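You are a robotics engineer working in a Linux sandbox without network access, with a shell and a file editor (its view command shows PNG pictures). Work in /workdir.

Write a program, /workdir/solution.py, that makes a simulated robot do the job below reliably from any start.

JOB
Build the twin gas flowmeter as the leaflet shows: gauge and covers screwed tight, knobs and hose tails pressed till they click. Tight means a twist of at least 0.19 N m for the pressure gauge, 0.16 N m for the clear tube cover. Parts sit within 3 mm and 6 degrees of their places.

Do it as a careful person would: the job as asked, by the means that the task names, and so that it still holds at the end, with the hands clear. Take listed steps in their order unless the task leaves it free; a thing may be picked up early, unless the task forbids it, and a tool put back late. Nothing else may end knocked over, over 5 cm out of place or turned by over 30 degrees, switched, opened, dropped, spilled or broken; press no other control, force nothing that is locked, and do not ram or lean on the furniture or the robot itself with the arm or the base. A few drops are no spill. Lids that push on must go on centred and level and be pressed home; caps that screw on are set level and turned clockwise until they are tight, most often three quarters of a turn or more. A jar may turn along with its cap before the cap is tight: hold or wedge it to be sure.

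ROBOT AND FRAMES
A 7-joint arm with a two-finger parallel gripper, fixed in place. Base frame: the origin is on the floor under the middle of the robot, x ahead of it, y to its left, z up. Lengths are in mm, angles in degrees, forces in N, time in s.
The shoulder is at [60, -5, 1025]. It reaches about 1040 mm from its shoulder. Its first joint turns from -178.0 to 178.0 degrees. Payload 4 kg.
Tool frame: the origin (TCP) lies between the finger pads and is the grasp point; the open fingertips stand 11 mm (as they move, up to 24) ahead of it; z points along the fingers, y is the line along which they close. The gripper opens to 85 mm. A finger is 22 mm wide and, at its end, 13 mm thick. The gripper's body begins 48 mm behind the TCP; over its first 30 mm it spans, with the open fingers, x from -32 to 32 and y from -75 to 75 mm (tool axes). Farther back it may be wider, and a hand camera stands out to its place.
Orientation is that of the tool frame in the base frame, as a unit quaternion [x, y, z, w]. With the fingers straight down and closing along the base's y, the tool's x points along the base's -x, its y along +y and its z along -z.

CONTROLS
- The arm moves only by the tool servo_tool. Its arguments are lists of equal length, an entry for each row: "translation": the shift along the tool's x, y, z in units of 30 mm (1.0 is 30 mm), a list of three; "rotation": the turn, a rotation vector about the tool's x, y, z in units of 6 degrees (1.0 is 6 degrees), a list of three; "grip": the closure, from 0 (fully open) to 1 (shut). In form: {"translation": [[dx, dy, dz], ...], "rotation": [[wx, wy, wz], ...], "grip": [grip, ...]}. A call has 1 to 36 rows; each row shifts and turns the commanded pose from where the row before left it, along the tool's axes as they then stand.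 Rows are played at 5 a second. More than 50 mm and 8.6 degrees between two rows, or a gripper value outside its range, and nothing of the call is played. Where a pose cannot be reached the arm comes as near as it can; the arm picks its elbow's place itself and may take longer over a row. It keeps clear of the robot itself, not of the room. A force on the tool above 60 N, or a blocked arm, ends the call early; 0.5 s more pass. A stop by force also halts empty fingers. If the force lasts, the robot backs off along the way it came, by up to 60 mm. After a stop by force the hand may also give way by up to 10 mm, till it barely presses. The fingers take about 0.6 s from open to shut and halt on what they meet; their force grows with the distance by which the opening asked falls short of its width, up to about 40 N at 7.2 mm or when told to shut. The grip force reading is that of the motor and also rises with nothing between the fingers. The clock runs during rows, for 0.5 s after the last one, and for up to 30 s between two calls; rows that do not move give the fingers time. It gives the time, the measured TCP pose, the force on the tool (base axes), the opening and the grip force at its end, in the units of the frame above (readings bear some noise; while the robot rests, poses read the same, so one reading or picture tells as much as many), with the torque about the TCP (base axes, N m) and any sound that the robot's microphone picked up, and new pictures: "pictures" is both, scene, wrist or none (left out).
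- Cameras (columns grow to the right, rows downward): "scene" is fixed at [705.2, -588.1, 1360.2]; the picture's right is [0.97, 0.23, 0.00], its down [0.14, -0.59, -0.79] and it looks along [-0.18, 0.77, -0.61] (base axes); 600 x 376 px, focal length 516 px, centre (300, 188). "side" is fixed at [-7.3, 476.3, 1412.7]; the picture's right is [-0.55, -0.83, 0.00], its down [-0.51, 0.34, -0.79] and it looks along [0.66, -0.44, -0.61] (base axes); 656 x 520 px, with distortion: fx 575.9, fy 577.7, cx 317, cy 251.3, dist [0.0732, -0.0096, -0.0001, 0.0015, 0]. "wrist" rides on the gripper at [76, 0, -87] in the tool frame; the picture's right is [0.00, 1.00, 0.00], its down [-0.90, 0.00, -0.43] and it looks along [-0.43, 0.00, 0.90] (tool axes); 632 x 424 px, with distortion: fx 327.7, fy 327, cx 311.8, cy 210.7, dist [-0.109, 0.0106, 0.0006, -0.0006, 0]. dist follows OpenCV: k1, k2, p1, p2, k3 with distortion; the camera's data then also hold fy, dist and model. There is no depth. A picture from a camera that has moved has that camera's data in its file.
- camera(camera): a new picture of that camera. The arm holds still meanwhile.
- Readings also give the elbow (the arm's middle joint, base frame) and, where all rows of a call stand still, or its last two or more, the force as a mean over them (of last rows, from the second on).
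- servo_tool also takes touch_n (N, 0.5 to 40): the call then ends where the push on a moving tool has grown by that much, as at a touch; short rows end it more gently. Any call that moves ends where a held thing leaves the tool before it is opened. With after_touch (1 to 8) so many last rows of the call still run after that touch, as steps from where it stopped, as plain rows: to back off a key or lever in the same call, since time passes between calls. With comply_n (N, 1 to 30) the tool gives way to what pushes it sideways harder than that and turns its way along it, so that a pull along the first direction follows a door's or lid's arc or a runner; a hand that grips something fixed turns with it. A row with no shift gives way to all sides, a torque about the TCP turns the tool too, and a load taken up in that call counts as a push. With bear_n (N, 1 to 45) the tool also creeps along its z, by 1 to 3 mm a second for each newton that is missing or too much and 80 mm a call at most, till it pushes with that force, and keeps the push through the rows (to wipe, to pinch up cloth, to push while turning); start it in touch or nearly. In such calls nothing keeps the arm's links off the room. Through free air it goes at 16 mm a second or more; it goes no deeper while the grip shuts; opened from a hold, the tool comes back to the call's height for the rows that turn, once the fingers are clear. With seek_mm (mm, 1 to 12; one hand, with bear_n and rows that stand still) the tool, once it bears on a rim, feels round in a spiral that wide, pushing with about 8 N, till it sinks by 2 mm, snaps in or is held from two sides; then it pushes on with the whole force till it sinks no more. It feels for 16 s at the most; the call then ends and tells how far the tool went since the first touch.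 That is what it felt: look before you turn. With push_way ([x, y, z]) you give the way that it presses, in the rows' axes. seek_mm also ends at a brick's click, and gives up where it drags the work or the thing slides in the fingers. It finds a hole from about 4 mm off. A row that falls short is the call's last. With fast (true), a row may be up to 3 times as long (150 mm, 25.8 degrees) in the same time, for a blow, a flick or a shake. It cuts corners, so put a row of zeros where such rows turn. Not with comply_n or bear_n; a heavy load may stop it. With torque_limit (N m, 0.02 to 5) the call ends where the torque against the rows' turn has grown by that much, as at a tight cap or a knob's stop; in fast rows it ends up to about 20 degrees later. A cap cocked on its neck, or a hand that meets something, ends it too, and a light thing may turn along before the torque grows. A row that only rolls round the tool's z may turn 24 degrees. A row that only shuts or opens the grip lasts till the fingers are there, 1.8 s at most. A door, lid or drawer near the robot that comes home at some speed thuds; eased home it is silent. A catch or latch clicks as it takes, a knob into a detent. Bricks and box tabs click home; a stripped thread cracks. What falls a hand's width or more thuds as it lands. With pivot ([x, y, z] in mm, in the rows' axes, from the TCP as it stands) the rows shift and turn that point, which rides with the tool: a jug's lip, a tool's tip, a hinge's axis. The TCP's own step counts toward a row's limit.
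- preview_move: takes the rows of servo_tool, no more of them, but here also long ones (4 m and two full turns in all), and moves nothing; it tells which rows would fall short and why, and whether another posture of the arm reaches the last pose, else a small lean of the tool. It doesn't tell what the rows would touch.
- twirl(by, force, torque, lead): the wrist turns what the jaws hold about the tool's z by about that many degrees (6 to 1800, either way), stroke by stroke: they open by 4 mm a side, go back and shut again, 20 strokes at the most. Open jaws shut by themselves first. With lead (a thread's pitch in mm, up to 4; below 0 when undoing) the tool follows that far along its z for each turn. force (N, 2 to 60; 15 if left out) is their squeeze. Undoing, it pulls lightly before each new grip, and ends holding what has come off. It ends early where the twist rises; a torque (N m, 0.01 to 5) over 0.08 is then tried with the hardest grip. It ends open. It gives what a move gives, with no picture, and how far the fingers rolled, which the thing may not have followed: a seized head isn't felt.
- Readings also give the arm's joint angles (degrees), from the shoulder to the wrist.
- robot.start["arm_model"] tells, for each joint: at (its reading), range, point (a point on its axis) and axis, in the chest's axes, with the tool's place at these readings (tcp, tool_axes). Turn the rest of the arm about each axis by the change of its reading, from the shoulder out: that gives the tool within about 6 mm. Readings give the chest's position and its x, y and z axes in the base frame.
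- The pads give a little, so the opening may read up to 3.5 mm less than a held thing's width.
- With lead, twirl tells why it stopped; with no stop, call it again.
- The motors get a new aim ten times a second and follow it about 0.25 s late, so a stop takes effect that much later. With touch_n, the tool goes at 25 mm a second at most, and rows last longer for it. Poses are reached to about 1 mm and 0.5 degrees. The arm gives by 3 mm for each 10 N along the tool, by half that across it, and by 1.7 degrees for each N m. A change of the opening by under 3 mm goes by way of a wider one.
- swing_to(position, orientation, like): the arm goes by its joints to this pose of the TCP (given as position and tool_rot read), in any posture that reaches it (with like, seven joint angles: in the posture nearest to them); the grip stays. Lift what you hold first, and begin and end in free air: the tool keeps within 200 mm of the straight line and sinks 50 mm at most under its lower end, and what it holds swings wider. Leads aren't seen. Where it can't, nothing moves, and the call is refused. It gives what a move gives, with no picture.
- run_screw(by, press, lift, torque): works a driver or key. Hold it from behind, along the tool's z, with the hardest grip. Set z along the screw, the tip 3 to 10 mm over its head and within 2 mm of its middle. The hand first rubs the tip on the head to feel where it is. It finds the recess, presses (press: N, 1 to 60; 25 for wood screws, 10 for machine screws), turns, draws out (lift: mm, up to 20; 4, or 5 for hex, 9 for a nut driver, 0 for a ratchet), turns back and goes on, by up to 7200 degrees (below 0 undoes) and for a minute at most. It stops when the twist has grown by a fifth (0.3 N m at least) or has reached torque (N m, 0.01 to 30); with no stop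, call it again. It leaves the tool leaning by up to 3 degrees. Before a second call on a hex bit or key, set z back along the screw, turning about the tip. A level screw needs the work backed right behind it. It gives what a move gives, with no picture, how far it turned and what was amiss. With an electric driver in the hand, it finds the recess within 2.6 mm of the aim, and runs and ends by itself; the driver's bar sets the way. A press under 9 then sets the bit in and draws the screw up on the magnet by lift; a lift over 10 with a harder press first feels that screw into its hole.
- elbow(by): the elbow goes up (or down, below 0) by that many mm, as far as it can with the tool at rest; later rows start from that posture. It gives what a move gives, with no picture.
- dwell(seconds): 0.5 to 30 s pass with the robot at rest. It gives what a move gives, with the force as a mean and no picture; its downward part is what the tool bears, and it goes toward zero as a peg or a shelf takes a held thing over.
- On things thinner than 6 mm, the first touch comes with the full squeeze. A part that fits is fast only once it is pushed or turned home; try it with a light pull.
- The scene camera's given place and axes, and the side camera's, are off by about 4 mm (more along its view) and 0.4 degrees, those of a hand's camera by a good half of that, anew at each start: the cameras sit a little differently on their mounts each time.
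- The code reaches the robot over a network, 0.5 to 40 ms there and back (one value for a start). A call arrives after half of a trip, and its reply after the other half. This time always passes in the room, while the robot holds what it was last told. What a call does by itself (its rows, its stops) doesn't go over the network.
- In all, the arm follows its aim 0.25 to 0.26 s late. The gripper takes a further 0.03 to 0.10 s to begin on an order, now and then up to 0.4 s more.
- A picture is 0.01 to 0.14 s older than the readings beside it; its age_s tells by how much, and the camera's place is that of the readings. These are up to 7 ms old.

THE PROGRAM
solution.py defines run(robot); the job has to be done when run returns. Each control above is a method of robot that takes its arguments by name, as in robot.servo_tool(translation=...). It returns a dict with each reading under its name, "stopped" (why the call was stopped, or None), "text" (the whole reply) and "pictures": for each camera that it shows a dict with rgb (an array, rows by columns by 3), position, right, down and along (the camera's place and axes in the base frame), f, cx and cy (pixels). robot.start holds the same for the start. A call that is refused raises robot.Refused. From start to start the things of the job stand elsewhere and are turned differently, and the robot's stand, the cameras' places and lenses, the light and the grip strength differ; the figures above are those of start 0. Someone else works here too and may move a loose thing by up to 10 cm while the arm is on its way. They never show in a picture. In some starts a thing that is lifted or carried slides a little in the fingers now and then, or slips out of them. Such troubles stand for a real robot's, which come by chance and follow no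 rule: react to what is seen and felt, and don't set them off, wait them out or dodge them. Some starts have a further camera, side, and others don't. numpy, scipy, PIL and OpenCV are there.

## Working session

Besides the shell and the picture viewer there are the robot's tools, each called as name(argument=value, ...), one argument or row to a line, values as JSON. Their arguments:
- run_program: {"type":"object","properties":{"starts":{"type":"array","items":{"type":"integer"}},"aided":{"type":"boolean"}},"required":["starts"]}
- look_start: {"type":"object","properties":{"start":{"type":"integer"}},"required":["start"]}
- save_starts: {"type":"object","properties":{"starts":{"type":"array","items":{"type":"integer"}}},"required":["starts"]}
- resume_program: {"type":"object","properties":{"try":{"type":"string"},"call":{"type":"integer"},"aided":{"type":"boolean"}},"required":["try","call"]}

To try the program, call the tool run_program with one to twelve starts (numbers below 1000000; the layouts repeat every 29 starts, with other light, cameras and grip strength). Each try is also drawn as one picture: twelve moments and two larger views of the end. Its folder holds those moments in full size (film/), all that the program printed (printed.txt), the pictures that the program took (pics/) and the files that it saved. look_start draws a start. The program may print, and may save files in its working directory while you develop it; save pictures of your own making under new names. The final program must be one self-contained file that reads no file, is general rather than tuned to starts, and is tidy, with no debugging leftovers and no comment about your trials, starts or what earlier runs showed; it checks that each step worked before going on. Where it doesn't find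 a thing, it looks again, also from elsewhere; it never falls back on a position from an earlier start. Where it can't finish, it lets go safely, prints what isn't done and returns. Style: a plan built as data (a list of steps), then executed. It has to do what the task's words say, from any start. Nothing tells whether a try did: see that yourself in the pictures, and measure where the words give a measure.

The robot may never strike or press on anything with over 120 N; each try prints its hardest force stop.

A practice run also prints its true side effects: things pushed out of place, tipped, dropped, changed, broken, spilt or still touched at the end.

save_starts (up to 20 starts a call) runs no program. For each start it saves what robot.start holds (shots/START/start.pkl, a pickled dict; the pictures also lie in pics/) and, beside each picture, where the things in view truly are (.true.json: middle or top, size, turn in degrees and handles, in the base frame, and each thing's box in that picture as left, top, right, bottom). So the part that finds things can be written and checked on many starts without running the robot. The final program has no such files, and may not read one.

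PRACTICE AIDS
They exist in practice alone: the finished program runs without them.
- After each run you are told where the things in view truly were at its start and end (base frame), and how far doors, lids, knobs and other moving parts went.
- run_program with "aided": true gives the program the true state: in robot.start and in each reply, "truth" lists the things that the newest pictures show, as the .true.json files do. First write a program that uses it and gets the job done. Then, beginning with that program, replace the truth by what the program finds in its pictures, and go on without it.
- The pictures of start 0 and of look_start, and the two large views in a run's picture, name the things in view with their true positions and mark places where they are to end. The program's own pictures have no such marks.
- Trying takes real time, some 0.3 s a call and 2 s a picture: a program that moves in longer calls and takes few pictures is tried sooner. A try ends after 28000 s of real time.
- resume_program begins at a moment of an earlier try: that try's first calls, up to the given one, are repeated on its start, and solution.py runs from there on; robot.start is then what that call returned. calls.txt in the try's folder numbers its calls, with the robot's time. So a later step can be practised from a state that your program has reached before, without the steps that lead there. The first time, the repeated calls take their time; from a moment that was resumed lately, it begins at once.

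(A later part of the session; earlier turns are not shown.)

```bash
cd /workdir/dev; ls -la . src; wc -l src/*; cat build.sh; cat src/a_head.py src/b_geom.py src/c_parts.py
```

```text
.:
total 84
drwxr-xr-x 5 agent agent 4096 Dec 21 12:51 .
drwxr-xr-x 8 agent agent 4096 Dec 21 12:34 ..
drwxr-xr-x 2 agent agent 4096 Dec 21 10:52 __pycache__
-rw-r--r-- 1 agent agent 4439 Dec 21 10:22 ba.py
-rw-r--r-- 1 agent agent 2712 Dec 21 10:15 base.py
-rw-r--r-- 1 agent agent 3267 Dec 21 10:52 base2.py
-rwxr-xr-x 1 agent agent  214 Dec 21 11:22 build.sh
-rw-r--r-- 1 agent agent  882 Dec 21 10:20 cam.py
-rw-r--r-- 1 agent agent 1441 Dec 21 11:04 col.py
-rw-r--r-- 1 agent agent 1478 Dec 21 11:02 collect1.py
-rw-r--r-- 1 agent agent 2061 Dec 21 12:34 drop_hook.py
-rw-r--r-- 1 agent agent  459 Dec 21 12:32 ed.py
-rw-r--r-- 1 agent agent 4852 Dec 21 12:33 hook.py
-rwxr-xr-x 1 agent agent  303 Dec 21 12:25 lg
-rw-r--r-- 1 agent agent 2904 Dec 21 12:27 lib.py
-rw-r--r-- 1 agent agent  582 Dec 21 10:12 mont.py
drwxr-xr-x 2 agent agent 4096 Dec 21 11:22 src
drwxr-xr-x 2 agent agent 4096 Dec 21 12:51 src_v1
-rw-r--r-- 1 agent agent  226 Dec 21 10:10 truth.py

src:
total 100
drwxr-xr-x 2 agent agent  4096 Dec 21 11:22 .
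drwxr-xr-x 5 agent agent  4096 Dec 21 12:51 ..
-rw-r--r-- 1 agent agent   562 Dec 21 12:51 a_head.py
-rw-r--r-- 1 agent agent  5253 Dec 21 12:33 b_geom.py
-rw-r--r-- 1 agent agent  5055 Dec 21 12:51 c_parts.py
-rw-r--r-- 1 agent agent 15143 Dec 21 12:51 d_view.py
-rw-r--r-- 1 agent agent 14237 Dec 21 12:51 e_bench.py
-rw-r--r-- 1 agent agent 10650 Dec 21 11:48 f_plan.py
-rw-r--r-- 1 agent agent  4927 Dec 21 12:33 g_arm.py
-rw-r--r-- 1 agent agent 16816 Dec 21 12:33 h_job.py
   21 src/a_head.py
  153 src/b_geom.py
  122 src/c_parts.py
  309 src/d_view.py
  268 src/e_bench.py
  222 src/f_plan.py
  103 src/g_arm.py
  365 src/h_job.py
 1563 total
#!/bin/bash
cd /workdir/dev; cat src/*.py > ../solution.py; [ "$1" = final ] || cat hook.py >> ../solution.py; [ -n "$2" ] && echo "$2" >> ../solution.py; python -m py_compile ../solution.py; rm -rf ../__pycache__
"""Builds the twin gas flowmeter from its loose parts, by hand camera and touch.

Lengths are in mm, angles in degrees, forces in N and torques in N m.
"""
from dataclasses import dataclass, field
from functools import cached_property, lru_cache
from itertools import combinations, product

import cv2
import numpy as np
from scipy import ndimage
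from scipy.optimize import least_squares
from scipy.spatial.transform import Rotation

UP = np.array([0.0, 0.0, 1.0])


class Setback(Exception):
    """Something did not work out; the step may be tried again."""


# ---------------------------------------------------------------- geometry

def sin(angle):
    return np.sin(np.radians(angle))


def cos(angle):
    return np.cos(np.radians(angle))


def norm(v):
    return np.linalg.norm(v, axis=-1)


def unit(v):
    return v / np.maximum(norm(v), 1e-9)[..., None]


def bearing(v):
    return np.degrees(np.arctan2(v[..., 1], v[..., 0]))


def heading(azimuth, elevation=0.0):
    return np.array([cos(azimuth) * cos(elevation), sin(azimuth) * cos(elevation), sin(elevation)])


def turn(axes, *angles):
    return Rotation.from_euler(axes, angles if len(angles) > 1 else angles[0], degrees=True).as_matrix()


def spin(vector):
    return Rotation.from_rotvec(vector, degrees=True).as_matrix()


def spin_of(matrix):
    return Rotation.from_matrix(matrix).as_rotvec(degrees=True)


def attitude(azimuth, tilt):
    """Tool axes with the camera on the side `azimuth` and the fingers leaning that way by `tilt`."""
    return turn("ZY", azimuth, -tilt) @ np.diag([1.0, -1.0, -1.0])


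@dataclass(frozen=True, eq=False)
class Pose:
    p: np.ndarray
    R: np.ndarray

    def shifted(self, by):
        return Pose(self.p + by, self.R)

    def raised(self, by):
        return self.shifted(by * UP)

    def turned(self, angle, centre):
        """This pose after a turn about the vertical through `centre`."""
        about = turn("z", angle)
        return Pose(centre + about @ (self.p - centre), about @ self.R)

    def to_world(self, points):
        return np.asarray(points) @ self.R.T + self.p

    def to_local(self, points):
        return (np.asarray(points) - self.p) @ self.R


# ---------------------------------------------------------------- the robot's build

SHOULDER = np.array([60.0, 0.0, 1025.0])
UPPER_ARM, FOREARM, HAND_LENGTH = 420.8, 314.4, 309.5
REACH = 722.0
FULL_GAP = 85.0
PAD_HALF_WIDTH, PAD_LENGTH = 11.0, 37.0
CAMERA_AT = np.array([76.0, 0.0, -87.0])
CAMERA_AXES = np.array([[0.0, 1.0, 0.0], [-0.9022, 0.0, -0.4312], [-0.4312, 0.0, 0.9022]]).T
FLANGE = np.diag([-1.0, -1.0, 1.0])


def wrist_of(pose):
    return pose.p - HAND_LENGTH * pose.R[:, 2] - SHOULDER


def joints_for(pose):
    """Joint angles for a pose, with the elbow straight up."""
    wrist = wrist_of(pose)
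    bend = (wrist @ wrist - UPPER_ARM ** 2 - FOREARM ** 2) / (2 * UPPER_ARM * FOREARM)
    q4 = np.degrees(np.arccos(np.clip(bend, -1, 1)))
    q2 = np.degrees(np.arctan2(norm(wrist[:2]), wrist[2])
                    - np.arctan2(FOREARM * sin(q4), UPPER_ARM + FOREARM * cos(q4)))
    q1 = bearing(wrist)
    m = turn("ZY", q1, q2 + q4).T @ pose.R @ FLANGE
    q5, q6, q7 = np.degrees([-np.arctan2(m[1, 2], m[0, 2]), np.arccos(np.clip(m[2, 2], -1, 1)),
                             -np.arctan2(m[2, 1], -m[2, 0])])
    return np.array([q1, q2, 0.0, q4, q5, q6, q7])


def pose_for(q):
    forearm = turn("ZY", q[0], q[1] + q[3])
    R = forearm @ turn("ZYZ", -q[4], q[5], -q[6]) @ FLANGE
    upper = turn("ZY", q[0], q[1])[:, 2]
    return Pose(SHOULDER + UPPER_ARM * upper + FOREARM * forearm[:, 2] + HAND_LENGTH * R[:, 2], R)


def ease(pose):
    """Roughly how many degrees a pose is from the arm's limits and its straight wrist."""
    q = joints_for(pose)
    return min((REACH - norm(wrist_of(pose))) / 2, 138 - q[3], 140 - abs(q[4]), q[5] - 16, 110 - q[5],
               160 - abs(q[6]))


def within_reach(pose):
    """The pose, drawn in towards the shoulder if the arm is too short for it."""
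    wrist = wrist_of(pose)
    excess = norm(wrist[:2]) - np.sqrt(max((REACH + 3) ** 2 - wrist[2] ** 2, 0.0))
    return pose.shifted(-max(excess, 0.0) * heading(bearing(wrist)))


def aloft(pose):
    """The pose, raised above everything on the table."""
    return within_reach(pose.raised(max(0.0, TABLE + 330 - pose.p[2])))


def fingertip(gap):
    """How far the fingertips stand ahead of the TCP."""
    return np.sqrt(57.0 ** 2 - (gap / 2 - 6.3) ** 2) - 33.0


def box_surface(low, high, spacing):
    lines = [np.linspace(a, b, int(np.ceil((b - a) / spacing)) + 1) for a, b in zip(low, high)]
    grid = np.stack(np.meshgrid(*lines), -1).reshape(-1, 3)
    return grid[(np.isclose(grid, low) | np.isclose(grid, high)).any(1)]


def finger_boxes(gap):
    """Corners of the boxes round one finger and its links, on the +y side."""
    tip, inner = fingertip(gap), gap / 2
    joint = np.array([0, inner + 25.6, tip - 50])
    knuckle = np.array([0, 55 + gap / 10, -63 - gap / 3.6])
    link = [joint + (knuckle - joint) * share for share in (0.2, 0.45, 0.7, 0.95)]
    return [((-PAD_HALF_WIDTH, inner, tip - 38), (PAD_HALF_WIDTH, inner + 13, tip)),
            ((-20, inner, tip - 62), (20, inner + 31, tip - 38))] + [(at - (15, 9, 9), at + (15, 9, 9)) for at in link]


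@lru_cache(None)
def hand_points(gap):
    """Points on the hand's surface, in the tool frame."""
    finger = np.vstack([box_surface(*box, step) for box, step in zip(finger_boxes(gap), (5, 9, 15, 15, 15, 15))])
    body = [((-32, -45, -78), (32, 45, -48)), ((-42, -42, -310), (42, 42, -78)),
            ((-57, -22, -125), (-35, 22, -70)), ((35, -28, -125), (100, 28, -75)),
            ((35, -46, -175), (82, 46, -115))]
    return np.vstack([finger, finger * [1, -1, 1]] + [box_surface(*box, 18) for box in body])


# ---------------------------------------------------------------- the kit

TABLE = 740.0
TRAY_HALVES, TRAY_HEIGHT = (130.0, 135.0), 20.0


@dataclass(frozen=True, eq=False)
class Kind:
    """A round part; heights count from its foot along its axis."""
    name: str
    body: tuple             # cylinders: radius, from, to
    rings: tuple            # further circles that show: radius, height
    colour: str
    mark: float             # height at which that colour shows best
    band: tuple             # the stretch that the pads may hold
    width: float            # gap of the fingers on it
    seat: tuple             # where its foot ends up, in the block's frame (mirrored in x for the twin)
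    travel: float           # how far it slides or screws from first contact to its seat
    pad_floor: float        # the pads stay above this height, clear of the seat
    slants: tuple           # angles from upright at which it may lie when it has fallen
    clear: bool = False
    hollow: tuple = ()      # radius and height of an opening that tells its ends apart
    sunk: float = 0.0       # how deep it stands in its hole in the tray
    twist: float = 0.0      # torque that counts as tight
    clicks: bool = False

    @property
    def height(self):
        return self.body[-1][2]

    @property
    def radius(self):
        return max(r for r, _, _ in self.body)

    @property
    def count(self):
        return 2 if self.seat[0] else 1


GAUGE = Kind("pressure gauge", ((8, 0, 12), (21, 12, 31)), ((19.3, 32),), "white", 32,
             (12, 30), 42, (0, 18, 47), 6.5, 13, (49, 90, 180), twist=0.19)
KNOB = Kind("valve knob", ((10.6, 0, 18),), (), "green", 15,
            (0, 18), 22, (25, -27, 45), 11, 3, (90, 180), hollow=(3.5, 0), clicks=True)
TAIL = Kind("hose tail", ((5, 0, 12), (7.8, 12, 22), (4.4, 22, 41)), ((2.4, 41),), "brass", 20,
            (23, 40), 10, (70, -27, 41), 10, 23, (90,), clicks=True)
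CUP = Kind("seal cup", ((11.4, 0, 19),), ((8.3, 19),), "red", 15,
           (0, 19), 23, (62, 18, 39), 9, 10, (90, 180), hollow=(8.3, 19))
TUBE = Kind("scale tube", ((8, 0, 18), (8, 18, 80)), ((8, 73),), "cyan", 50,
            (45, 80), 16, (62, 18, 43), 14.5, 56, (75, 90), clear=True, sunk=16)
FLOAT = Kind("float", ((4.9, 0, 17.8),), (), "red", 12,
             (0, 18), 10, (62, 18, 63), 60, 7.5, (90,))
STOPPER = Kind("stopper", ((5.4, 0, 8), (10.4, 8, 19.6)), (), "white", 19,
               (8, 19), 21, (62, 18, 115), 8, 9, (53, 90, 180))
COVER = Kind("tube cover", ((19.5, 0, 12), (18, 12, 97), (18.6, 97, 103)), (), "dark", 101,
             (65, 103), 36, (62, 18, 39.3), 5.8, 78, (77, 90, 103), clear=True, twist=0.16)
KINDS = (GAUGE, KNOB, TAIL, CUP, TUBE, FLOAT, STOPPER, COVER)

# The block, in its own frame on the table: slabs (half length, half width, top) and posts (x, y, radius, top).
BLOCK_SLABS = ((110.2, 60.1, 11.2), (90.0, 44.9, 37.8))
BLOCK_POSTS = ((0, 18, 9, 54), (0, 58, 12, 34)) + tuple(
    (side * x, y, r, top) for side in (1, -1)
    for x, y, r, top in ((62, 18, 15, 48), (70, -27, 9, 51), (25, -27, 8.5, 45), (25, -27, 3, 56)))
# Its circles: x, y, radius, height, and +1 for an outer rim or -1 for a hole.
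BLOCK_RINGS = tuple((side * x, y, r, z, way) for side in (1, -1) for x, y, r, z, way in (
    (62, 18, 14.2, 48.7, 1), (62, 18, 1.8, 39, -1), (70, -27, 8.7, 51.1, 1), (70, -27, 5.2, 51.1, -1)))


@dataclass(eq=False)
class Part:
    kind: Kind
    pose: Pose              # origin at the foot, z along the axis
    side: int = 0           # the side of the block on which it is fitted; 0 while it is loose

    @property
    def axis(self):
        return self.pose.R[:, 2]

    @property
    def middle(self):
        return self.at(self.kind.height / 2)

    @property
    def upright(self):
        return self.axis[2] > 0.9

    @property
    def level(self):
        """Whether its axis is nearer to level than to upright or upside down."""
        return abs(self.axis[2]) <= 0.9

    @property
    def bottom(self):
        return self.pose.p[2] - lift_of(self.kind, self.axis)

    def at(self, height):
        return self.pose.p + height * self.axis

    def flipped(self):
        return Part(self.kind, Pose(self.at(self.kind.height), frame_along(-self.axis)))

    def carried(self, hand):
        """This part, posed in the tool frame, as it is in the room."""
        return Part(self.kind, Pose(hand.to_world(self.pose.p), hand.R @ self.pose.R))


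def slant_of(axis):
    return np.degrees(np.arccos(np.clip(axis[2], -1, 1)))


def frame_along(axis):
    return turn("ZY", bearing(axis), slant_of(axis))


def lift_of(kind, axis):
    """How high the middle of a part's foot is above the part's lowest point."""
    return max(r * norm(axis[:2]) - z * axis[2] for r, low, high in kind.body for z in (low, high))


def resting(kind, axis, xy, ground, height):
    """Pose of a part that rests on the ground with its axis at `height` over `xy`."""
    return Pose(np.array([*(xy - height * axis[:2]), ground + lift_of(kind, axis)]), frame_along(axis))
```

```bash
cd /workdir/dev; cat src/d_view.py
```

```text
# ---------------------------------------------------------------- pictures

LENS = ("f", "fy", "cx", "cy", "dist", "right", "down", "along")


def ramp(values, low, high):
    return np.clip((values - low) / (high - low), 0, 1)


def blur(image, sigma):
    return cv2.GaussianBlur(image, (0, 0), sigma)


def white_of(images):
    """The colour that plain light grey has under this light."""
    pixels = np.vstack([image[:250:4, ::4].reshape(-1, 3) for image in images]).astype(float) + 1
    level = pixels.mean(1)
    return np.median(pixels[(pixels.max(1) < 1.4 * pixels.min(1)) & (level >= np.median(level))], 0)


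@dataclass
class Optics:
    """What is learnt about the hand camera: its white, and its mount's error as a shift and a turn."""
    white: np.ndarray = None
    mount: np.ndarray = field(default_factory=lambda: np.zeros(6))


class View:
    """A picture of the hand camera together with the pose it was taken from."""

    def __init__(self, picture, position, gap, optics):
        self.rgb, self.gap, self.optics = picture["rgb"], gap, optics
        self.lens = {"fy": picture["f"], "dist": np.zeros(5), **{key: picture[key] for key in LENS if key in picture}}
        axes = np.array([picture["right"], picture["down"], picture["along"]]).T
        self.tool = Pose(position, Rotation.from_matrix(axes @ CAMERA_AXES.T).as_matrix())
        self.focal, self.centre = np.array([self.lens[key] for key in LENS[:4]], float).reshape(2, 2)
        self.distortion = np.array(self.lens["dist"], float)

    def camera(self, change=0.0):
        mount = self.optics.mount + change
        return Pose(self.tool.to_world(CAMERA_AT + mount[:3]), self.tool.R @ CAMERA_AXES @ spin(mount[3:]))

    def project(self, points, change=0.0):
        local = self.camera(change).to_local(points)
        x, y = np.moveaxis(local[..., :2] / np.maximum(local[..., 2:], 1.0), -1, 0)
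        k1, k2, p1, p2, _ = self.distortion
        r2 = x * x + y * y
        gain = 1 + k1 * r2 + k2 * r2 * r2
        bent = np.stack([x * gain + 2 * p1 * x * y + p2 * (r2 + 2 * x * x),
                         y * gain + 2 * p2 * x * y + p1 * (r2 + 2 * y * y)], -1)
        return np.clip(bent, -20, 20) * self.focal + self.centre

    def rays(self, pixels):
        flat = cv2.undistortPoints(((pixels - self.centre) / self.focal)[:, None], np.eye(3), self.distortion)
        return unit(np.c_[flat[:, 0], np.ones(len(flat))] @ self.camera().R.T)

    def scale_at(self, point):
        """Millimetres to a pixel."""
        return norm(point - self.camera().p) / self.focal[0]

    def pick(self, image, pixels):
        index = np.rint(pixels).astype(int)
        return image[index[..., 1].clip(0, image.shape[0] - 1), index[..., 0].clip(0, image.shape[1] - 1)]

    def shows(self, points):
        return self.pick(self.open_sight, self.project(points)) > 0

    def halved(self):
        """The same view at half the size, in which a rough guess still meets its edges."""
        return View({"rgb": cv2.resize(self.rgb, None, fx=0.5, fy=0.5, interpolation=cv2.INTER_AREA),
                     **self.lens, **{key: self.lens[key] / 2 for key in LENS[:4]}},
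                    self.tool.p, self.gap, self.optics)

    def compare(self, earlier):
        """Adds the map "new" of the edges that an earlier picture from the same place does not have."""
        before = cv2.dilate(abs(earlier.edges), np.ones((7, 7), np.uint8))
        self.colours["new"] = np.uint8(255 * ramp(blur(ramp(abs(self.edges) - before, 0.15, 0.5), 2), 0, 0.4))

    @cached_property
    def open_sight(self):
        """Mask of the picture without its border and the fingers."""
        mask = np.zeros(self.rgb.shape[:2], np.uint8)
        mask[4:-4, 4:-4] = 1
        for box, side in product(finger_boxes(self.gap + 1), (1, -1)):
            points = self.tool.to_world(box_surface(*box, 10) * [1, side, 1])
            pixels = self.project(points[self.camera().to_local(points)[:, 2] > 25])
            cv2.fillConvexPoly(mask, cv2.convexHull(np.rint(pixels).astype(np.int32)), 0)
        return mask

    @cached_property
    def tones(self):
        """Brightness, redness and blueness on a log scale; plain light grey is about 0 in each."""
        r, g, b = np.moveaxis(np.log(self.rgb / self.optics.white + 0.08), -1, 0)
        return np.dstack([(r + g + b) / 3, r - g, b - g]).astype(np.float32)

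    @cached_property
    def contrasts(self):
        """The tones, weighted so that a change of colour counts for more than a shadow."""
        return self.tones * np.float32([1, 3, 3])

    @cached_property
    def edges(self):
        """Direction of the edge at each pixel as a doubled angle; its length is 1 at a sharp edge."""
        fine, broad = ((cv2.Sobel(image, -1, 1, 0) + 1j * cv2.Sobel(image, -1, 0, 1)) / 8
                       for image in (blur(self.contrasts, 0.8), blur(self.contrasts, 3)))
        power = (abs(fine) ** 2).sum(2) + 1e-9
        sharp = ramp((fine * broad.conj()).real.sum(2) / power, 1.0, 0.55)
        return (sharp * (fine ** 2).sum(2) / (power + 0.022 ** 2)).astype(np.complex64)

    @cached_property
    def colours(self):
        """How much each pixel looks like each of the kit's colours, from 0 to 1."""
        level, red, blue = cv2.split(blur(self.tones, 0.8))
        grey, cyan = ramp(np.hypot(red, blue), 0.22, 0.12), blue - red
        bright = blur(level, 2)
        maps = {"red": ramp(red, 0.3, 0.55),
                "green": ramp(-red, 0.15, 0.35) * ramp(-blue, 0.0, 0.2),
                "blue": ramp(blue, 0.15, 0.35),
                "brass": ramp(-blue, 0.25, 0.6) * ramp(red, 0.5, 0.35) * ramp(red, 0.0, 0.1),
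                "wood": ramp(-blue, 0.1, 0.2) * ramp(red, 0.4, 0.3) * ramp(red, 0.03, 0.08),
                "white": grey * ramp(bright - blur(level, 9), 0.02, 0.14) * ramp(bright, -0.3, -0.1)}
        maps["new"] = np.zeros_like(level)
        maps["dark"] = grey * ramp(level, -0.3, -0.5)
        maps["cyan"] = ramp(cyan, -0.15, 0.0) * ramp(cyan - blur(cyan, 12), 0.03, 0.25) * ramp(level, -0.9, -0.6)
        return {name: np.uint8(255 * image) for name, image in maps.items()}


def colour_at(views, colour, points):
    """How much the points show a colour, as a mean over the views that have them in sight."""
    total, seen = 0.0, 0.0
    for view in views:
        pixels = view.project(points)
        shown = view.pick(view.open_sight, pixels)
        total, seen = total + shown * (view.pick(view.colours[colour], pixels) / 255), seen + shown
    return total / np.maximum(seen, min(len(views), 1.5))


# ---------------------------------------------------------------- outlines and their fit to pictures

def circle(radius, centre, spacing=2.0):
    """Points of a level circle and their outward directions."""
    angles = np.linspace(0, 360, max(12, int(2 * np.pi * radius / spacing)), endpoint=False)
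    outward = np.c_[cos(angles), sin(angles), 0 * angles]
    return centre + radius * outward, outward


def rectangle(half_x, half_y, z):
    """Points of a level rectangle and their outward directions."""
    points, outward = [], []
    for way in np.array([(1, 0, 0), (0, 1, 0), (-1, 0, 0), (0, -1, 0)], float):
        points.append((way + np.linspace(-0.9, 0.9, 14)[:, None] * np.cross(UP, way)) * [half_x, half_y, 0] + z * UP)
        outward.append(np.tile(way, (14, 1)))
    return np.vstack(points), np.vstack(outward)


def far_rims(rims, eye):
    """Of rims with their outward directions, the stretches that stand out against what is behind them."""
    points, outward = map(np.vstack, zip(*rims))
    far = (unit(eye - points) * outward).sum(1) < 0.05
    return points[far], np.cross(UP, outward[far])


def block_outline(eye):
    rims = [rectangle(*slab) for slab in BLOCK_SLABS]
    for x, y, radius, z, way in BLOCK_RINGS:
        points, outward = circle(radius, np.array([x, y, z]), 2.5)
        if radius > 2 or unit(eye - points[0])[2] > 0.8:
            rims.append((points, outward if way > 0 else outward / 100))
    return far_rims(rims, eye)


def tray_outline(_eye):
    points, outward = rectangle(*TRAY_HALVES, TRAY_HEIGHT)
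    return points, np.cross(UP, outward)


def hidden_by(cylinder, points, eye):
    """Which points an upright cylinder about the origin hides from the eye."""
    radius, low, high = cylinder
    ray = eye - points
    a, b = (ray[:, :2] ** 2).sum(1) + 1e-9, (ray[:, :2] * points[:, :2]).sum(1)
    root = np.sqrt(np.maximum(b * b - a * ((points[:, :2] ** 2).sum(1) - (radius - 0.3) ** 2), 0))
    ends = (np.array([[low + 0.3], [high - 0.3]]) - points[:, 2]) / np.where(ray[:, 2] == 0, 1e-9, ray[:, 2])
    return np.max([(-b - root) / a, ends.min(0), 0 * a], 0) < np.minimum((-b + root) / a, ends.max(0))


@lru_cache(None)
def rims_of(kind):
    rings = {(r, z) for r, low, high in kind.body for z in (low, high)
             if not any(wider > r and z in (a, b) for wider, a, b in kind.body)}
    points, outward = map(np.vstack, zip(*(circle(r, z * UP) for r, z in sorted(rings) + list(kind.rings))))
    return points, np.cross(UP, outward)


def part_outline(kind, lowest=-1.0):
    """A function that gives a part's visible edges (points and directions) for an eye in its frame."""
    def outline(eye):
        points, tangents = ([item] for item in rims_of(kind))
        for (radius, low, high), side in product(kind.body, (1, -1)):
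            if norm(eye[:2]) > 1.5 * radius:
                graze = bearing(eye) + side * np.degrees(np.arccos(radius / norm(eye[:2])))
                spacing = 2.0 * (1 + kind.clear) / norm(unit(eye)[:2])
                heights = np.arange(low + 1, high, spacing)[:, None]
                points.append(radius * heading(graze) + heights * UP)
                tangents.append(UP + 0 * heights)
        points, tangents = np.vstack(points), np.vstack(tangents)
        shown = points[:, 2] > lowest
        for cylinder in kind.body:
            if not kind.clear or cylinder[2] - cylinder[1] < 20:
                shown &= ~hidden_by(cylinder, points, eye)
        return points[shown], tangents[shown]
    return outline


def traced(view, outline, pose):
    """An outline's points in sight: their pixels, their normals there, and the share of line each stands for."""
    points, tangents = outline(pose.to_local(view.camera().p))
    pixels = view.project(pose.to_world(points))
    along = (view.project(pose.to_world(points + 0.1 * unit(tangents))) - pixels) * 10
    shown = view.pick(view.open_sight, pixels) > 0
    share = np.minimum(norm(along) * view.scale_at(pose.p), 1) ** 2
    return points[shown], pixels[shown], unit(along)[shown, ::-1] * [1, -1], share[shown]


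def agreement(views, outline, pose, shifts=np.zeros((1, 3))):
    """How well the pictures' edges agree with an outline (up to 1), for each shift of its pose."""
    total, count = np.zeros(len(shifts)), 0
    for view in views:
        points, pixels, normals, share = traced(view, outline, pose)
        if len(points):
            middle = pose.to_world(points.mean(0))
            moved = pixels + (view.project(middle + shifts) - view.project(middle))[:, None]
            edge = view.pick(view.edges, moved) * (normals @ [1, -1j]) ** 2
            total += np.maximum(3 * edge.real - 2 * abs(edge), -0.3 * abs(edge)) @ share
            count += share.sum()
    return total / max(count, 15)


def square_of(reach, step):
    line = np.arange(-np.ceil(reach / step), np.ceil(reach / step) + 0.5) * step
    return np.array([(x, y, 0.0) for x in line for y in line])


def best_match(views, outline, poses, reach):
    """The pose, among these and their level shifts, whose outline agrees best with the pictures."""
    shifts = square_of(reach, 1.2 * min(view.scale_at(poses[0].p) for view in views))
    scores = np.array([agreement(views, outline, pose, shifts) for pose in poses])
    which, shift = np.unravel_index(scores.argmax(), scores.shape)
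    return poses[which].shifted(shifts[shift]), scores.max()


def nearest_match(view, outline, pose, window):
    """The points of an outline, put where the whole of it agrees best with the picture within a window of pixels."""
    moved, score = best_match([view], outline, [pose], window * view.scale_at(pose.p))
    points, pixels, normals, share = traced(view, outline, moved)
    return points, pixels, normals, share * ramp(score, 0.15, 0.4)


def nearest_edges(view, outline, pose, window):
    """For each point of an outline, the strongest edge across it within a window of pixels."""
    points, pixels, normals, share = traced(view, outline, pose)
    steps = np.arange(-window - 2, window + 2.1, 0.25)
    probes = pixels[:, None] + steps[:, None] * normals[:, None]
    profiles = np.stack([ndimage.map_coordinates(view.contrasts[..., c], [probes[..., 1], probes[..., 0]], order=1)
                         for c in range(3)], -1)
    strength = norm(ndimage.gaussian_filter1d(profiles, 2.5, axis=1, order=1)) * 4
    before, here, after = strength[:, 7:-9], strength[:, 8:-8], strength[:, 9:-7]
    peaks = np.where((here >= before) & (here > after), here / (1 + (steps[8:-8] / window) ** 2), 0)
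    best = np.arange(len(points)), peaks.argmax(1)
    bend = np.minimum(before[best] - 2 * here[best] + after[best], -1e-9)
    offset = steps[8:-8][best[1]] + 0.125 * (before[best] - after[best]) / bend
    found = peaks[best] > 0.02
    return (points[found], (pixels + offset[:, None] * normals)[found], normals[found],
            (share * ramp(here[best], 0.0, 0.1))[found])


def adjust(views, outline, pose, freedom, pivot=None, axes=np.eye(3), windows=(2.5, 1.5, 1.5)):
    """Moves a pose until its outline lies on the pictures' edges.

    `freedom` says how far it may be off along and about `axes`. With six more numbers the camera's
    mount is corrected as well.
    """
    pivot = pose.p if pivot is None else pivot
    freedom = np.r_[freedom, np.zeros(12 - len(freedom))]

    def placed(x):
        about = spin(axes @ x[3:6])
        return Pose(pivot + about @ (pose.p - pivot) + axes @ x[:3], about @ pose.R)

    def misfit(x):
        return np.concatenate([((view.project(placed(x).to_world(points), x[6:]) - pixels) * normals).sum(1)
                               for view, (points, pixels, normals, _) in zip(views, marks)])

    x, free, mount = np.zeros(12), np.flatnonzero(freedom), views[0].optics.mount.copy()
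    for window in windows:
        views[0].optics.mount = mount + x[6:]
        marks = [(nearest_edges if window < 6 else nearest_match)(view, outline, placed(x), window) for view in views]
        views[0].optics.mount = mount
        trust = np.concatenate([mark[3] for mark in marks])
        slopes = np.stack([(misfit(x + 0.01 * np.eye(12)[i]) - misfit(x)) * 100 for i in free], 1)
        for _ in range(5):
            off = misfit(x)
            weighted = slopes.T * trust / (1 + (off * 3 / window) ** 2)
            x[free] -= np.linalg.solve(weighted @ slopes + np.diag(freedom[free] ** -2.0),
                                       weighted @ off + x[free] / freedom[free] ** 2)
    views[0].optics.mount = mount + x[6:]
    return placed(x)
```

```bash
cd /workdir/dev; cat src/e_bench.py
```

```text
# ---------------------------------------------------------------- finding things

GRID = np.stack(np.meshgrid(np.arange(100.0, 1100, 3), np.arange(-300.0, 760, 3), indexing="ij"), -1)


def lifted(xy, z):
    return np.concatenate([xy, np.broadcast_to(z, xy.shape[:-1])[..., None]], -1)


def peaks_of(values, least, most):
    """Grid places of the highest separate peaks."""
    values = ndimage.gaussian_filter(values, 1.0)
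    top = (values == ndimage.maximum_filter(values, 5)) & (values > least)
    return GRID[top][np.argsort(-values[top])[:most]]


def find_block(views):
    """The block's pose from its two blue ports and its outline, or None."""
    x, y, _, z, _ = BLOCK_RINGS[2]
    ports = peaks_of(ndimage.gaussian_filter(colour_at(views, "blue", lifted(GRID, TABLE + z)), 2), 0.05, 12)
    guesses = [Pose(lifted((a + b) / 2, TABLE) - y * heading(bearing(a - b) + 90 + off), turn("z", bearing(a - b) + off))
               for a, b in combinations(ports, 2) if abs(norm(a - b) - 2 * x) < 10
               for off in (-2, 0, 2, 178, 180, 182)]
    if not guesses:
        return None
    pose, score = best_match(views, block_outline, guesses, 6)
    return pose if score > 0.3 else None


def find_tray(views):
    """The tray's pose from its wood and its rim, or None."""
    wood = colour_at(views, "wood", lifted(GRID, TABLE + TRAY_HEIGHT)) > 0.6
    labels, count = ndimage.label(ndimage.binary_opening(wood, iterations=3))
    if not count:
        return None
    cells = GRID[labels == np.bincount(labels[labels > 0]).argmax()]
    centre, _, angle = cv2.minAreaRect(cells.astype(np.float32))
    guesses = [Pose(lifted(np.array(centre), TABLE), turn("z", angle + side + off))
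               for side in (0, 90) for off in range(-3, 4)]
    pose, score = best_match(views, tray_outline, guesses, 14)
    return adjust(views, tray_outline, pose, (5, 5, 0, 0, 0, 3)) if score > 0.3 else None


def triangulate(views):
    """Points in space from features that two views share."""
    sift, matcher = cv2.SIFT_create(1500), cv2.BFMatcher()
    features = []
    for view in views:
        spots, codes = sift.detectAndCompute(cv2.cvtColor(view.rgb, cv2.COLOR_RGB2GRAY), view.open_sight)
        if len(spots) > 10:
            features.append((view.camera().p, view.rays(np.array([spot.pt for spot in spots])), codes))
    cloud = [np.zeros((0, 3))]
    for (eye_a, rays_a, codes_a), (eye_b, rays_b, codes_b) in combinations(features, 2):
        pairs = [(m.queryIdx, m.trainIdx) for m, n in matcher.knnMatch(codes_a, codes_b, 2)
                 if m.distance < 0.8 * n.distance]
        if pairs:
            a, b = rays_a[[i for i, _ in pairs]], rays_b[[j for _, j in pairs]]
            across = np.cross(a, b)
            size = np.maximum((across ** 2).sum(1), 1e-6)
            depth = (np.cross(eye_b - eye_a, b) * across).sum(1) / size
            sound = (abs(unit(across) @ (eye_b - eye_a)) < 4) & (size > 0.03) & (depth > 100)
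            cloud.append((eye_a + depth[:, None] * a)[sound])
    return np.vstack(cloud)


def find_leaflet(views):
    """The leaning card as a pose (x along its foot, z out of its face) and its half width, or None."""
    cloud = triangulate(views)
    cloud = cloud[(cloud[:, 2] > TABLE + 5) & (cloud[:, 2] < TABLE + 400)]
    high = cloud[cloud[:, 2] > TABLE + 60]
    if len(high) < 15:
        return None
    trios = high[np.random.default_rng(0).integers(len(high), size=(500, 3))]
    normals = unit(np.cross(trios[:, 1] - trios[:, 0], trios[:, 2] - trios[:, 0]))
    near = (abs(((cloud[:, None] - trios[:, 0]) * normals).sum(2)) < 4) & (abs(abs(normals[:, 2]) - 0.5) < 0.35)
    face = cloud[near[:, near.sum(0).argmax()]]
    if len(face) < 15:
        return None
    normal = np.linalg.svd(face - face.mean(0), full_matrices=False)[2][2]
    normal = normal * np.sign(normal[2])
    along = unit(np.cross(UP, normal))
    left, right = np.percentile((face - face.mean(0)) @ along, (1.5, 98.5))
    return (Pose(face.mean(0) + along * (left + right) / 2, np.array([along, np.cross(normal, along), normal]).T),
            (right - left) / 2 + 50)


def outline_of(part):
    """A part's outline without what is sunk in the tray."""
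    return part_outline(part.kind, part.kind.sunk + 1 if part.upright and part.bottom < TABLE + 10
                        and part.bottom > TABLE + 2 else -1)


def settle(views, part, loose=False):
    """Refines a part's pose: as it rests on the level, or `loose` to lean on something."""
    lie = (6, 0, 10) if loose else (0.3, 0, 1.5)
    freedom = (5, 5, *lie, 10) if part.level else (5, 5, 0, 0, 0, 0)
    return Part(part.kind, adjust(views, outline_of(part), part.pose, freedom, part.middle,
                                  turn("z", bearing(part.axis)), (4, 2.5, 1.5, 1.5)[not loose:]))


def colour_of(views, part):
    """How much a part shows its own colour where it is thought to be."""
    kind = part.kind
    if kind is GAUGE and not part.upright:
        return 0.22
    heights = (kind.mark,) if kind.height > 30 else (3, kind.mark)
    return max(colour_at(views, kind.colour, part.pose.to_world(circle(kind.width * share, z * UP)[0])).mean()
               for z in heights for share in (0.15, 0.35))


def sense_of(views, part):
    """Evidence, from -1 to 1, that a part with like ends is the way round that it is thought to be."""
    kind, votes = part.kind, 0.0
    if kind is TUBE and part.level:
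        foot, top = (colour_at(views, kind.colour, part.pose.to_world(circle(4, z * UP)[0])).mean() for z in (9, 70))
        votes = 2 * (top - foot)
    for view, (way, z) in product(views if kind.hollow else (), ((-1, 0), (1, kind.height))):
        facing = way * unit(view.camera().p - part.at(z)) @ part.axis
        inside, outside = (view.pick(view.tones[..., 0], view.project(part.pose.to_world(circle(r, z * UP)[0])))
                           for r in (0.6 * kind.hollow[0], (kind.hollow[0] + kind.radius) / 2))
        darker = ramp(np.median(outside) - np.median(inside), 0.02, 0.16)
        votes += ramp(facing, 0.2, 0.5) * (2 * darker - 1) * (1 if z == kind.hollow[1] else -1)
    return np.clip(votes, -1, 1)


def merit(views, part):
    """How well the pictures bear out a part's outline and colour, up to about 1."""
    fit = agreement(views, outline_of(part), part.pose)[0] * ramp(colour_of(views, part), 0.0, 0.25)
    return fit * (1 + 0.2 * sense_of(views, part)) - 0.04 * (not part.upright)


@dataclass
class Bench:
    """What is known of the things on the table."""
    block: Pose = None
    tray: Pose = None
    leaflet: tuple = None
    parts: list = field(default_factory=list)
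    firm: list = field(default_factory=list)        # points known to lie over the table top

    def loose(self, kind=None):
        return [part for part in self.parts if not part.side and kind in (None, part.kind)]

    def missing(self):
        return [kind for kind in KINDS if sum(part.kind is kind for part in self.parts) < kind.count]

    def seat(self, kind, side):
        return self.block.to_world(np.array(kind.seat) * [side, 1, 1])

    def slabs(self):
        slabs = [(self.block, x, y, TABLE + top) for x, y, top in BLOCK_SLABS]
        return slabs + ([(self.tray, *TRAY_HALVES, TABLE + TRAY_HEIGHT)] if self.tray else [])

    def ground(self, xy):
        height = np.full(xy.shape[:-1], TABLE)
        for pose, half_x, half_y, top in self.slabs():
            local = abs(pose.to_local(lifted(xy, TABLE)))
            height = np.where((local[..., 0] < half_x) & (local[..., 1] < half_y), np.maximum(height, top), height)
        return height

    def has_room_for(self, part):
        """Whether a part could be there without being inside something else."""
        core = np.array([part.at(part.kind.height * share) for share in (0.3, 0.5, 0.8)])
        return Obstacles(self).clearance(core) > min(0.6 * part.kind.radius, 4)

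    def stances(self, kind, xy, height, fallen):
        """The ways in which a part may rest with its axis at `height` over `xy`, each as a list of poses."""
        reach = kind.height / 2 + 5 if fallen else 3
        grounds = np.unique(self.ground(xy + square_of(reach, reach / 2)[:, :2]))
        step = 15 if kind.height < 60 else 6
        for ground in grounds:
            for sunk in {0, kind.sunk * (ground == TABLE + TRAY_HEIGHT)}:
                yield [resting(kind, UP, xy, ground - sunk, height)]
            for slant in kind.slants if fallen else ():
                azimuths = [0] if slant == 180 else np.arange(0, 180 if slant == 90 and kind is FLOAT else 360, step)
                yield [resting(kind, heading(azimuth + bearing(xy - SHOULDER[:2]) + 90, 90 - slant), xy, ground, height)
                       for azimuth in azimuths]

    def recognise(self, views, kind, xy, height, reach, fallen):
        """Fits of a part that has its axis at `height` over about `xy`, with their merits, best first."""
        rough = [view.halved() if view.scale_at(lifted(xy, TABLE)) < kind.height / 50 else view for view in views]
        fits = []
        for poses in self.stances(kind, xy, height, fallen):
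            outline = outline_of(Part(kind, poses[0]))
            part = Part(kind, best_match(rough, outline, poses, reach)[0])
            ways = (part, part.flipped()) if part.level and (kind.hollow or kind is TUBE) else (part,)
            fits += [settle(views, settle(rough, way, kind.height > 60)) for way in ways]
        return sorted(((part, merit(views, part)) for part in fits), key=lambda fit: -fit[1])

    def spots(self, views, colour, heights, size, most):
        """Places clear of the known things at which a colour stands out at `heights` over the ground."""
        tint = colour_at(views, colour, lifted(GRID, self.ground(GRID) + heights))
        tint, obstacles = blur(tint, size / 18) - blur(tint, size / 3), Obstacles(self)
        spots = (lifted(xy, self.ground(xy)) for xy in peaks_of(tint * self.nearness, 0.08, 150))
        return [spot for spot in spots if obstacles.clearance(spot[None] + 5 * UP) > 0][:most]

    @property
    def nearness(self):
        """For the grid: 1 round the block and the tray, less far from them."""
        return 1 - 0.6 * ramp(3 * ndimage.distance_transform_edt(self.ground(GRID) == TABLE), 150, 300)

    def candidates(self, views, kind, fallen):
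        """Fits of a kind of part wherever its colour, or something new, stands out; with their merits."""
        standing = kind.mark - kind.sunk * (self.ground(GRID) == TABLE + TRAY_HEIGHT)
        clues = [(spot, kind.mark, 8) for spot in self.spots(views, kind.colour, standing, kind.width, 8)]
        if fallen:
            size = max(kind.height, kind.width)
            colour = kind.colour if kind.colour not in ("white", "dark") else "new"
            clues = clues[:6 * (size < 30)] + [(spot, kind.height / 2, 6 + size / 5) for clue in {colour, "new"}
                                               for spot in self.spots(views, clue, kind.radius, 1.3 * size, 3)]
        for spot, height, reach in clues:
            near = [view for view in views if view.shows(spot + kind.radius * UP)]
            if near:
                yield self.recognise(near, kind, spot[:2], height, reach, fallen)[0]

    def free_spots(self, part, obstacles):
        """Places on the table with room round them, handiest first."""
        hull = cv2.convexHull(np.float32([point[:2] for point in self.firm]))
        spots = [lifted(xy, TABLE) for xy in GRID[::8, ::8].reshape(-1, 2)
                 if cv2.pointPolygonTest(hull, (float(xy[0]), float(xy[1])), True) > 10]
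        room = [min(obstacles.clearance(spot[None] + 10 * UP, table=False), 70) for spot in spots]
        cost = [norm(spot - part.pose.p) / 10 + abs(norm((spot - SHOULDER)[:2]) - 600) / 10 - space
                for spot, space in zip(spots, room)]
        return [spots[i] for i in np.argsort(cost) if room[i] > part.kind.radius + 15]


class Obstacles:
    """The things on the table as rounded boxes that reach down to it.

    Since nothing overhangs, the way straight up from a free pose is free as well.
    """

    def __init__(self, bench, without=None, open_at=None):
        rows = [(*pose.p[:2], bearing(pose.R[:, 0]), x, y, 0, top) for pose, x, y, top in bench.slabs()]
        posts = [(*bench.block.to_world([x, y, 0])[:2], 0, 0, 0, r, TABLE + top) for x, y, r, top in BLOCK_POSTS]
        for part in bench.parts:
            kind = part.kind
            if part is not without and not part.level:
                posts += [(*part.middle[:2], 0, 0, 0, r, max(part.at(a)[2], part.at(b)[2])) for r, a, b in kind.body]
            elif part is not without:
                half = kind.height / 2 * norm(part.axis[:2]) + kind.radius * abs(part.axis[2])
                rows.append((*part.middle[:2], bearing(part.axis), half, kind.radius, 0,
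                             part.pose.p[2] + lift_of(kind, -part.axis)))
        rows += [post for post in posts if open_at is None or norm(np.array(post[:2]) - open_at[:2]) > 6]
        self.boxes, self.leaflet = np.array(rows, float), bench.leaflet

    def clearance(self, points, table=True):
        """Least distance from the points to anything; height counts threefold, being known better."""
        least = 3 * (points[:, 2].min() - TABLE) if table else 200.0
        if self.leaflet:
            local = self.leaflet[0].to_local(points)
            beside, above = abs(local[:, 0]) - self.leaflet[1], points[:, 2] - TABLE - 300
            least = min(least, np.max([local[:, 2] - 4, beside, above], 0).min())
        points = points[points[:, 2] < self.boxes[:, 6].max() + 30]
        if not len(points):
            return min(least, 90.0)
        x, y, azimuth, half_x, half_y, radius, top = self.boxes.T
        dx, dy = points[:, :1] - x, points[:, 1:2] - y
        along = abs(dx * cos(azimuth) + dy * sin(azimuth)) - half_x
        across = abs(dy * cos(azimuth) - dx * sin(azimuth)) - half_y
        level = corner_distance(along, across) - radius
        return min(least, corner_distance(level, 3 * (points[:, 2:] - top)).min())


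def corner_distance(a, b):
    return np.hypot(np.maximum(a, 0), np.maximum(b, 0)) + np.minimum(np.maximum(a, b), 0)
```

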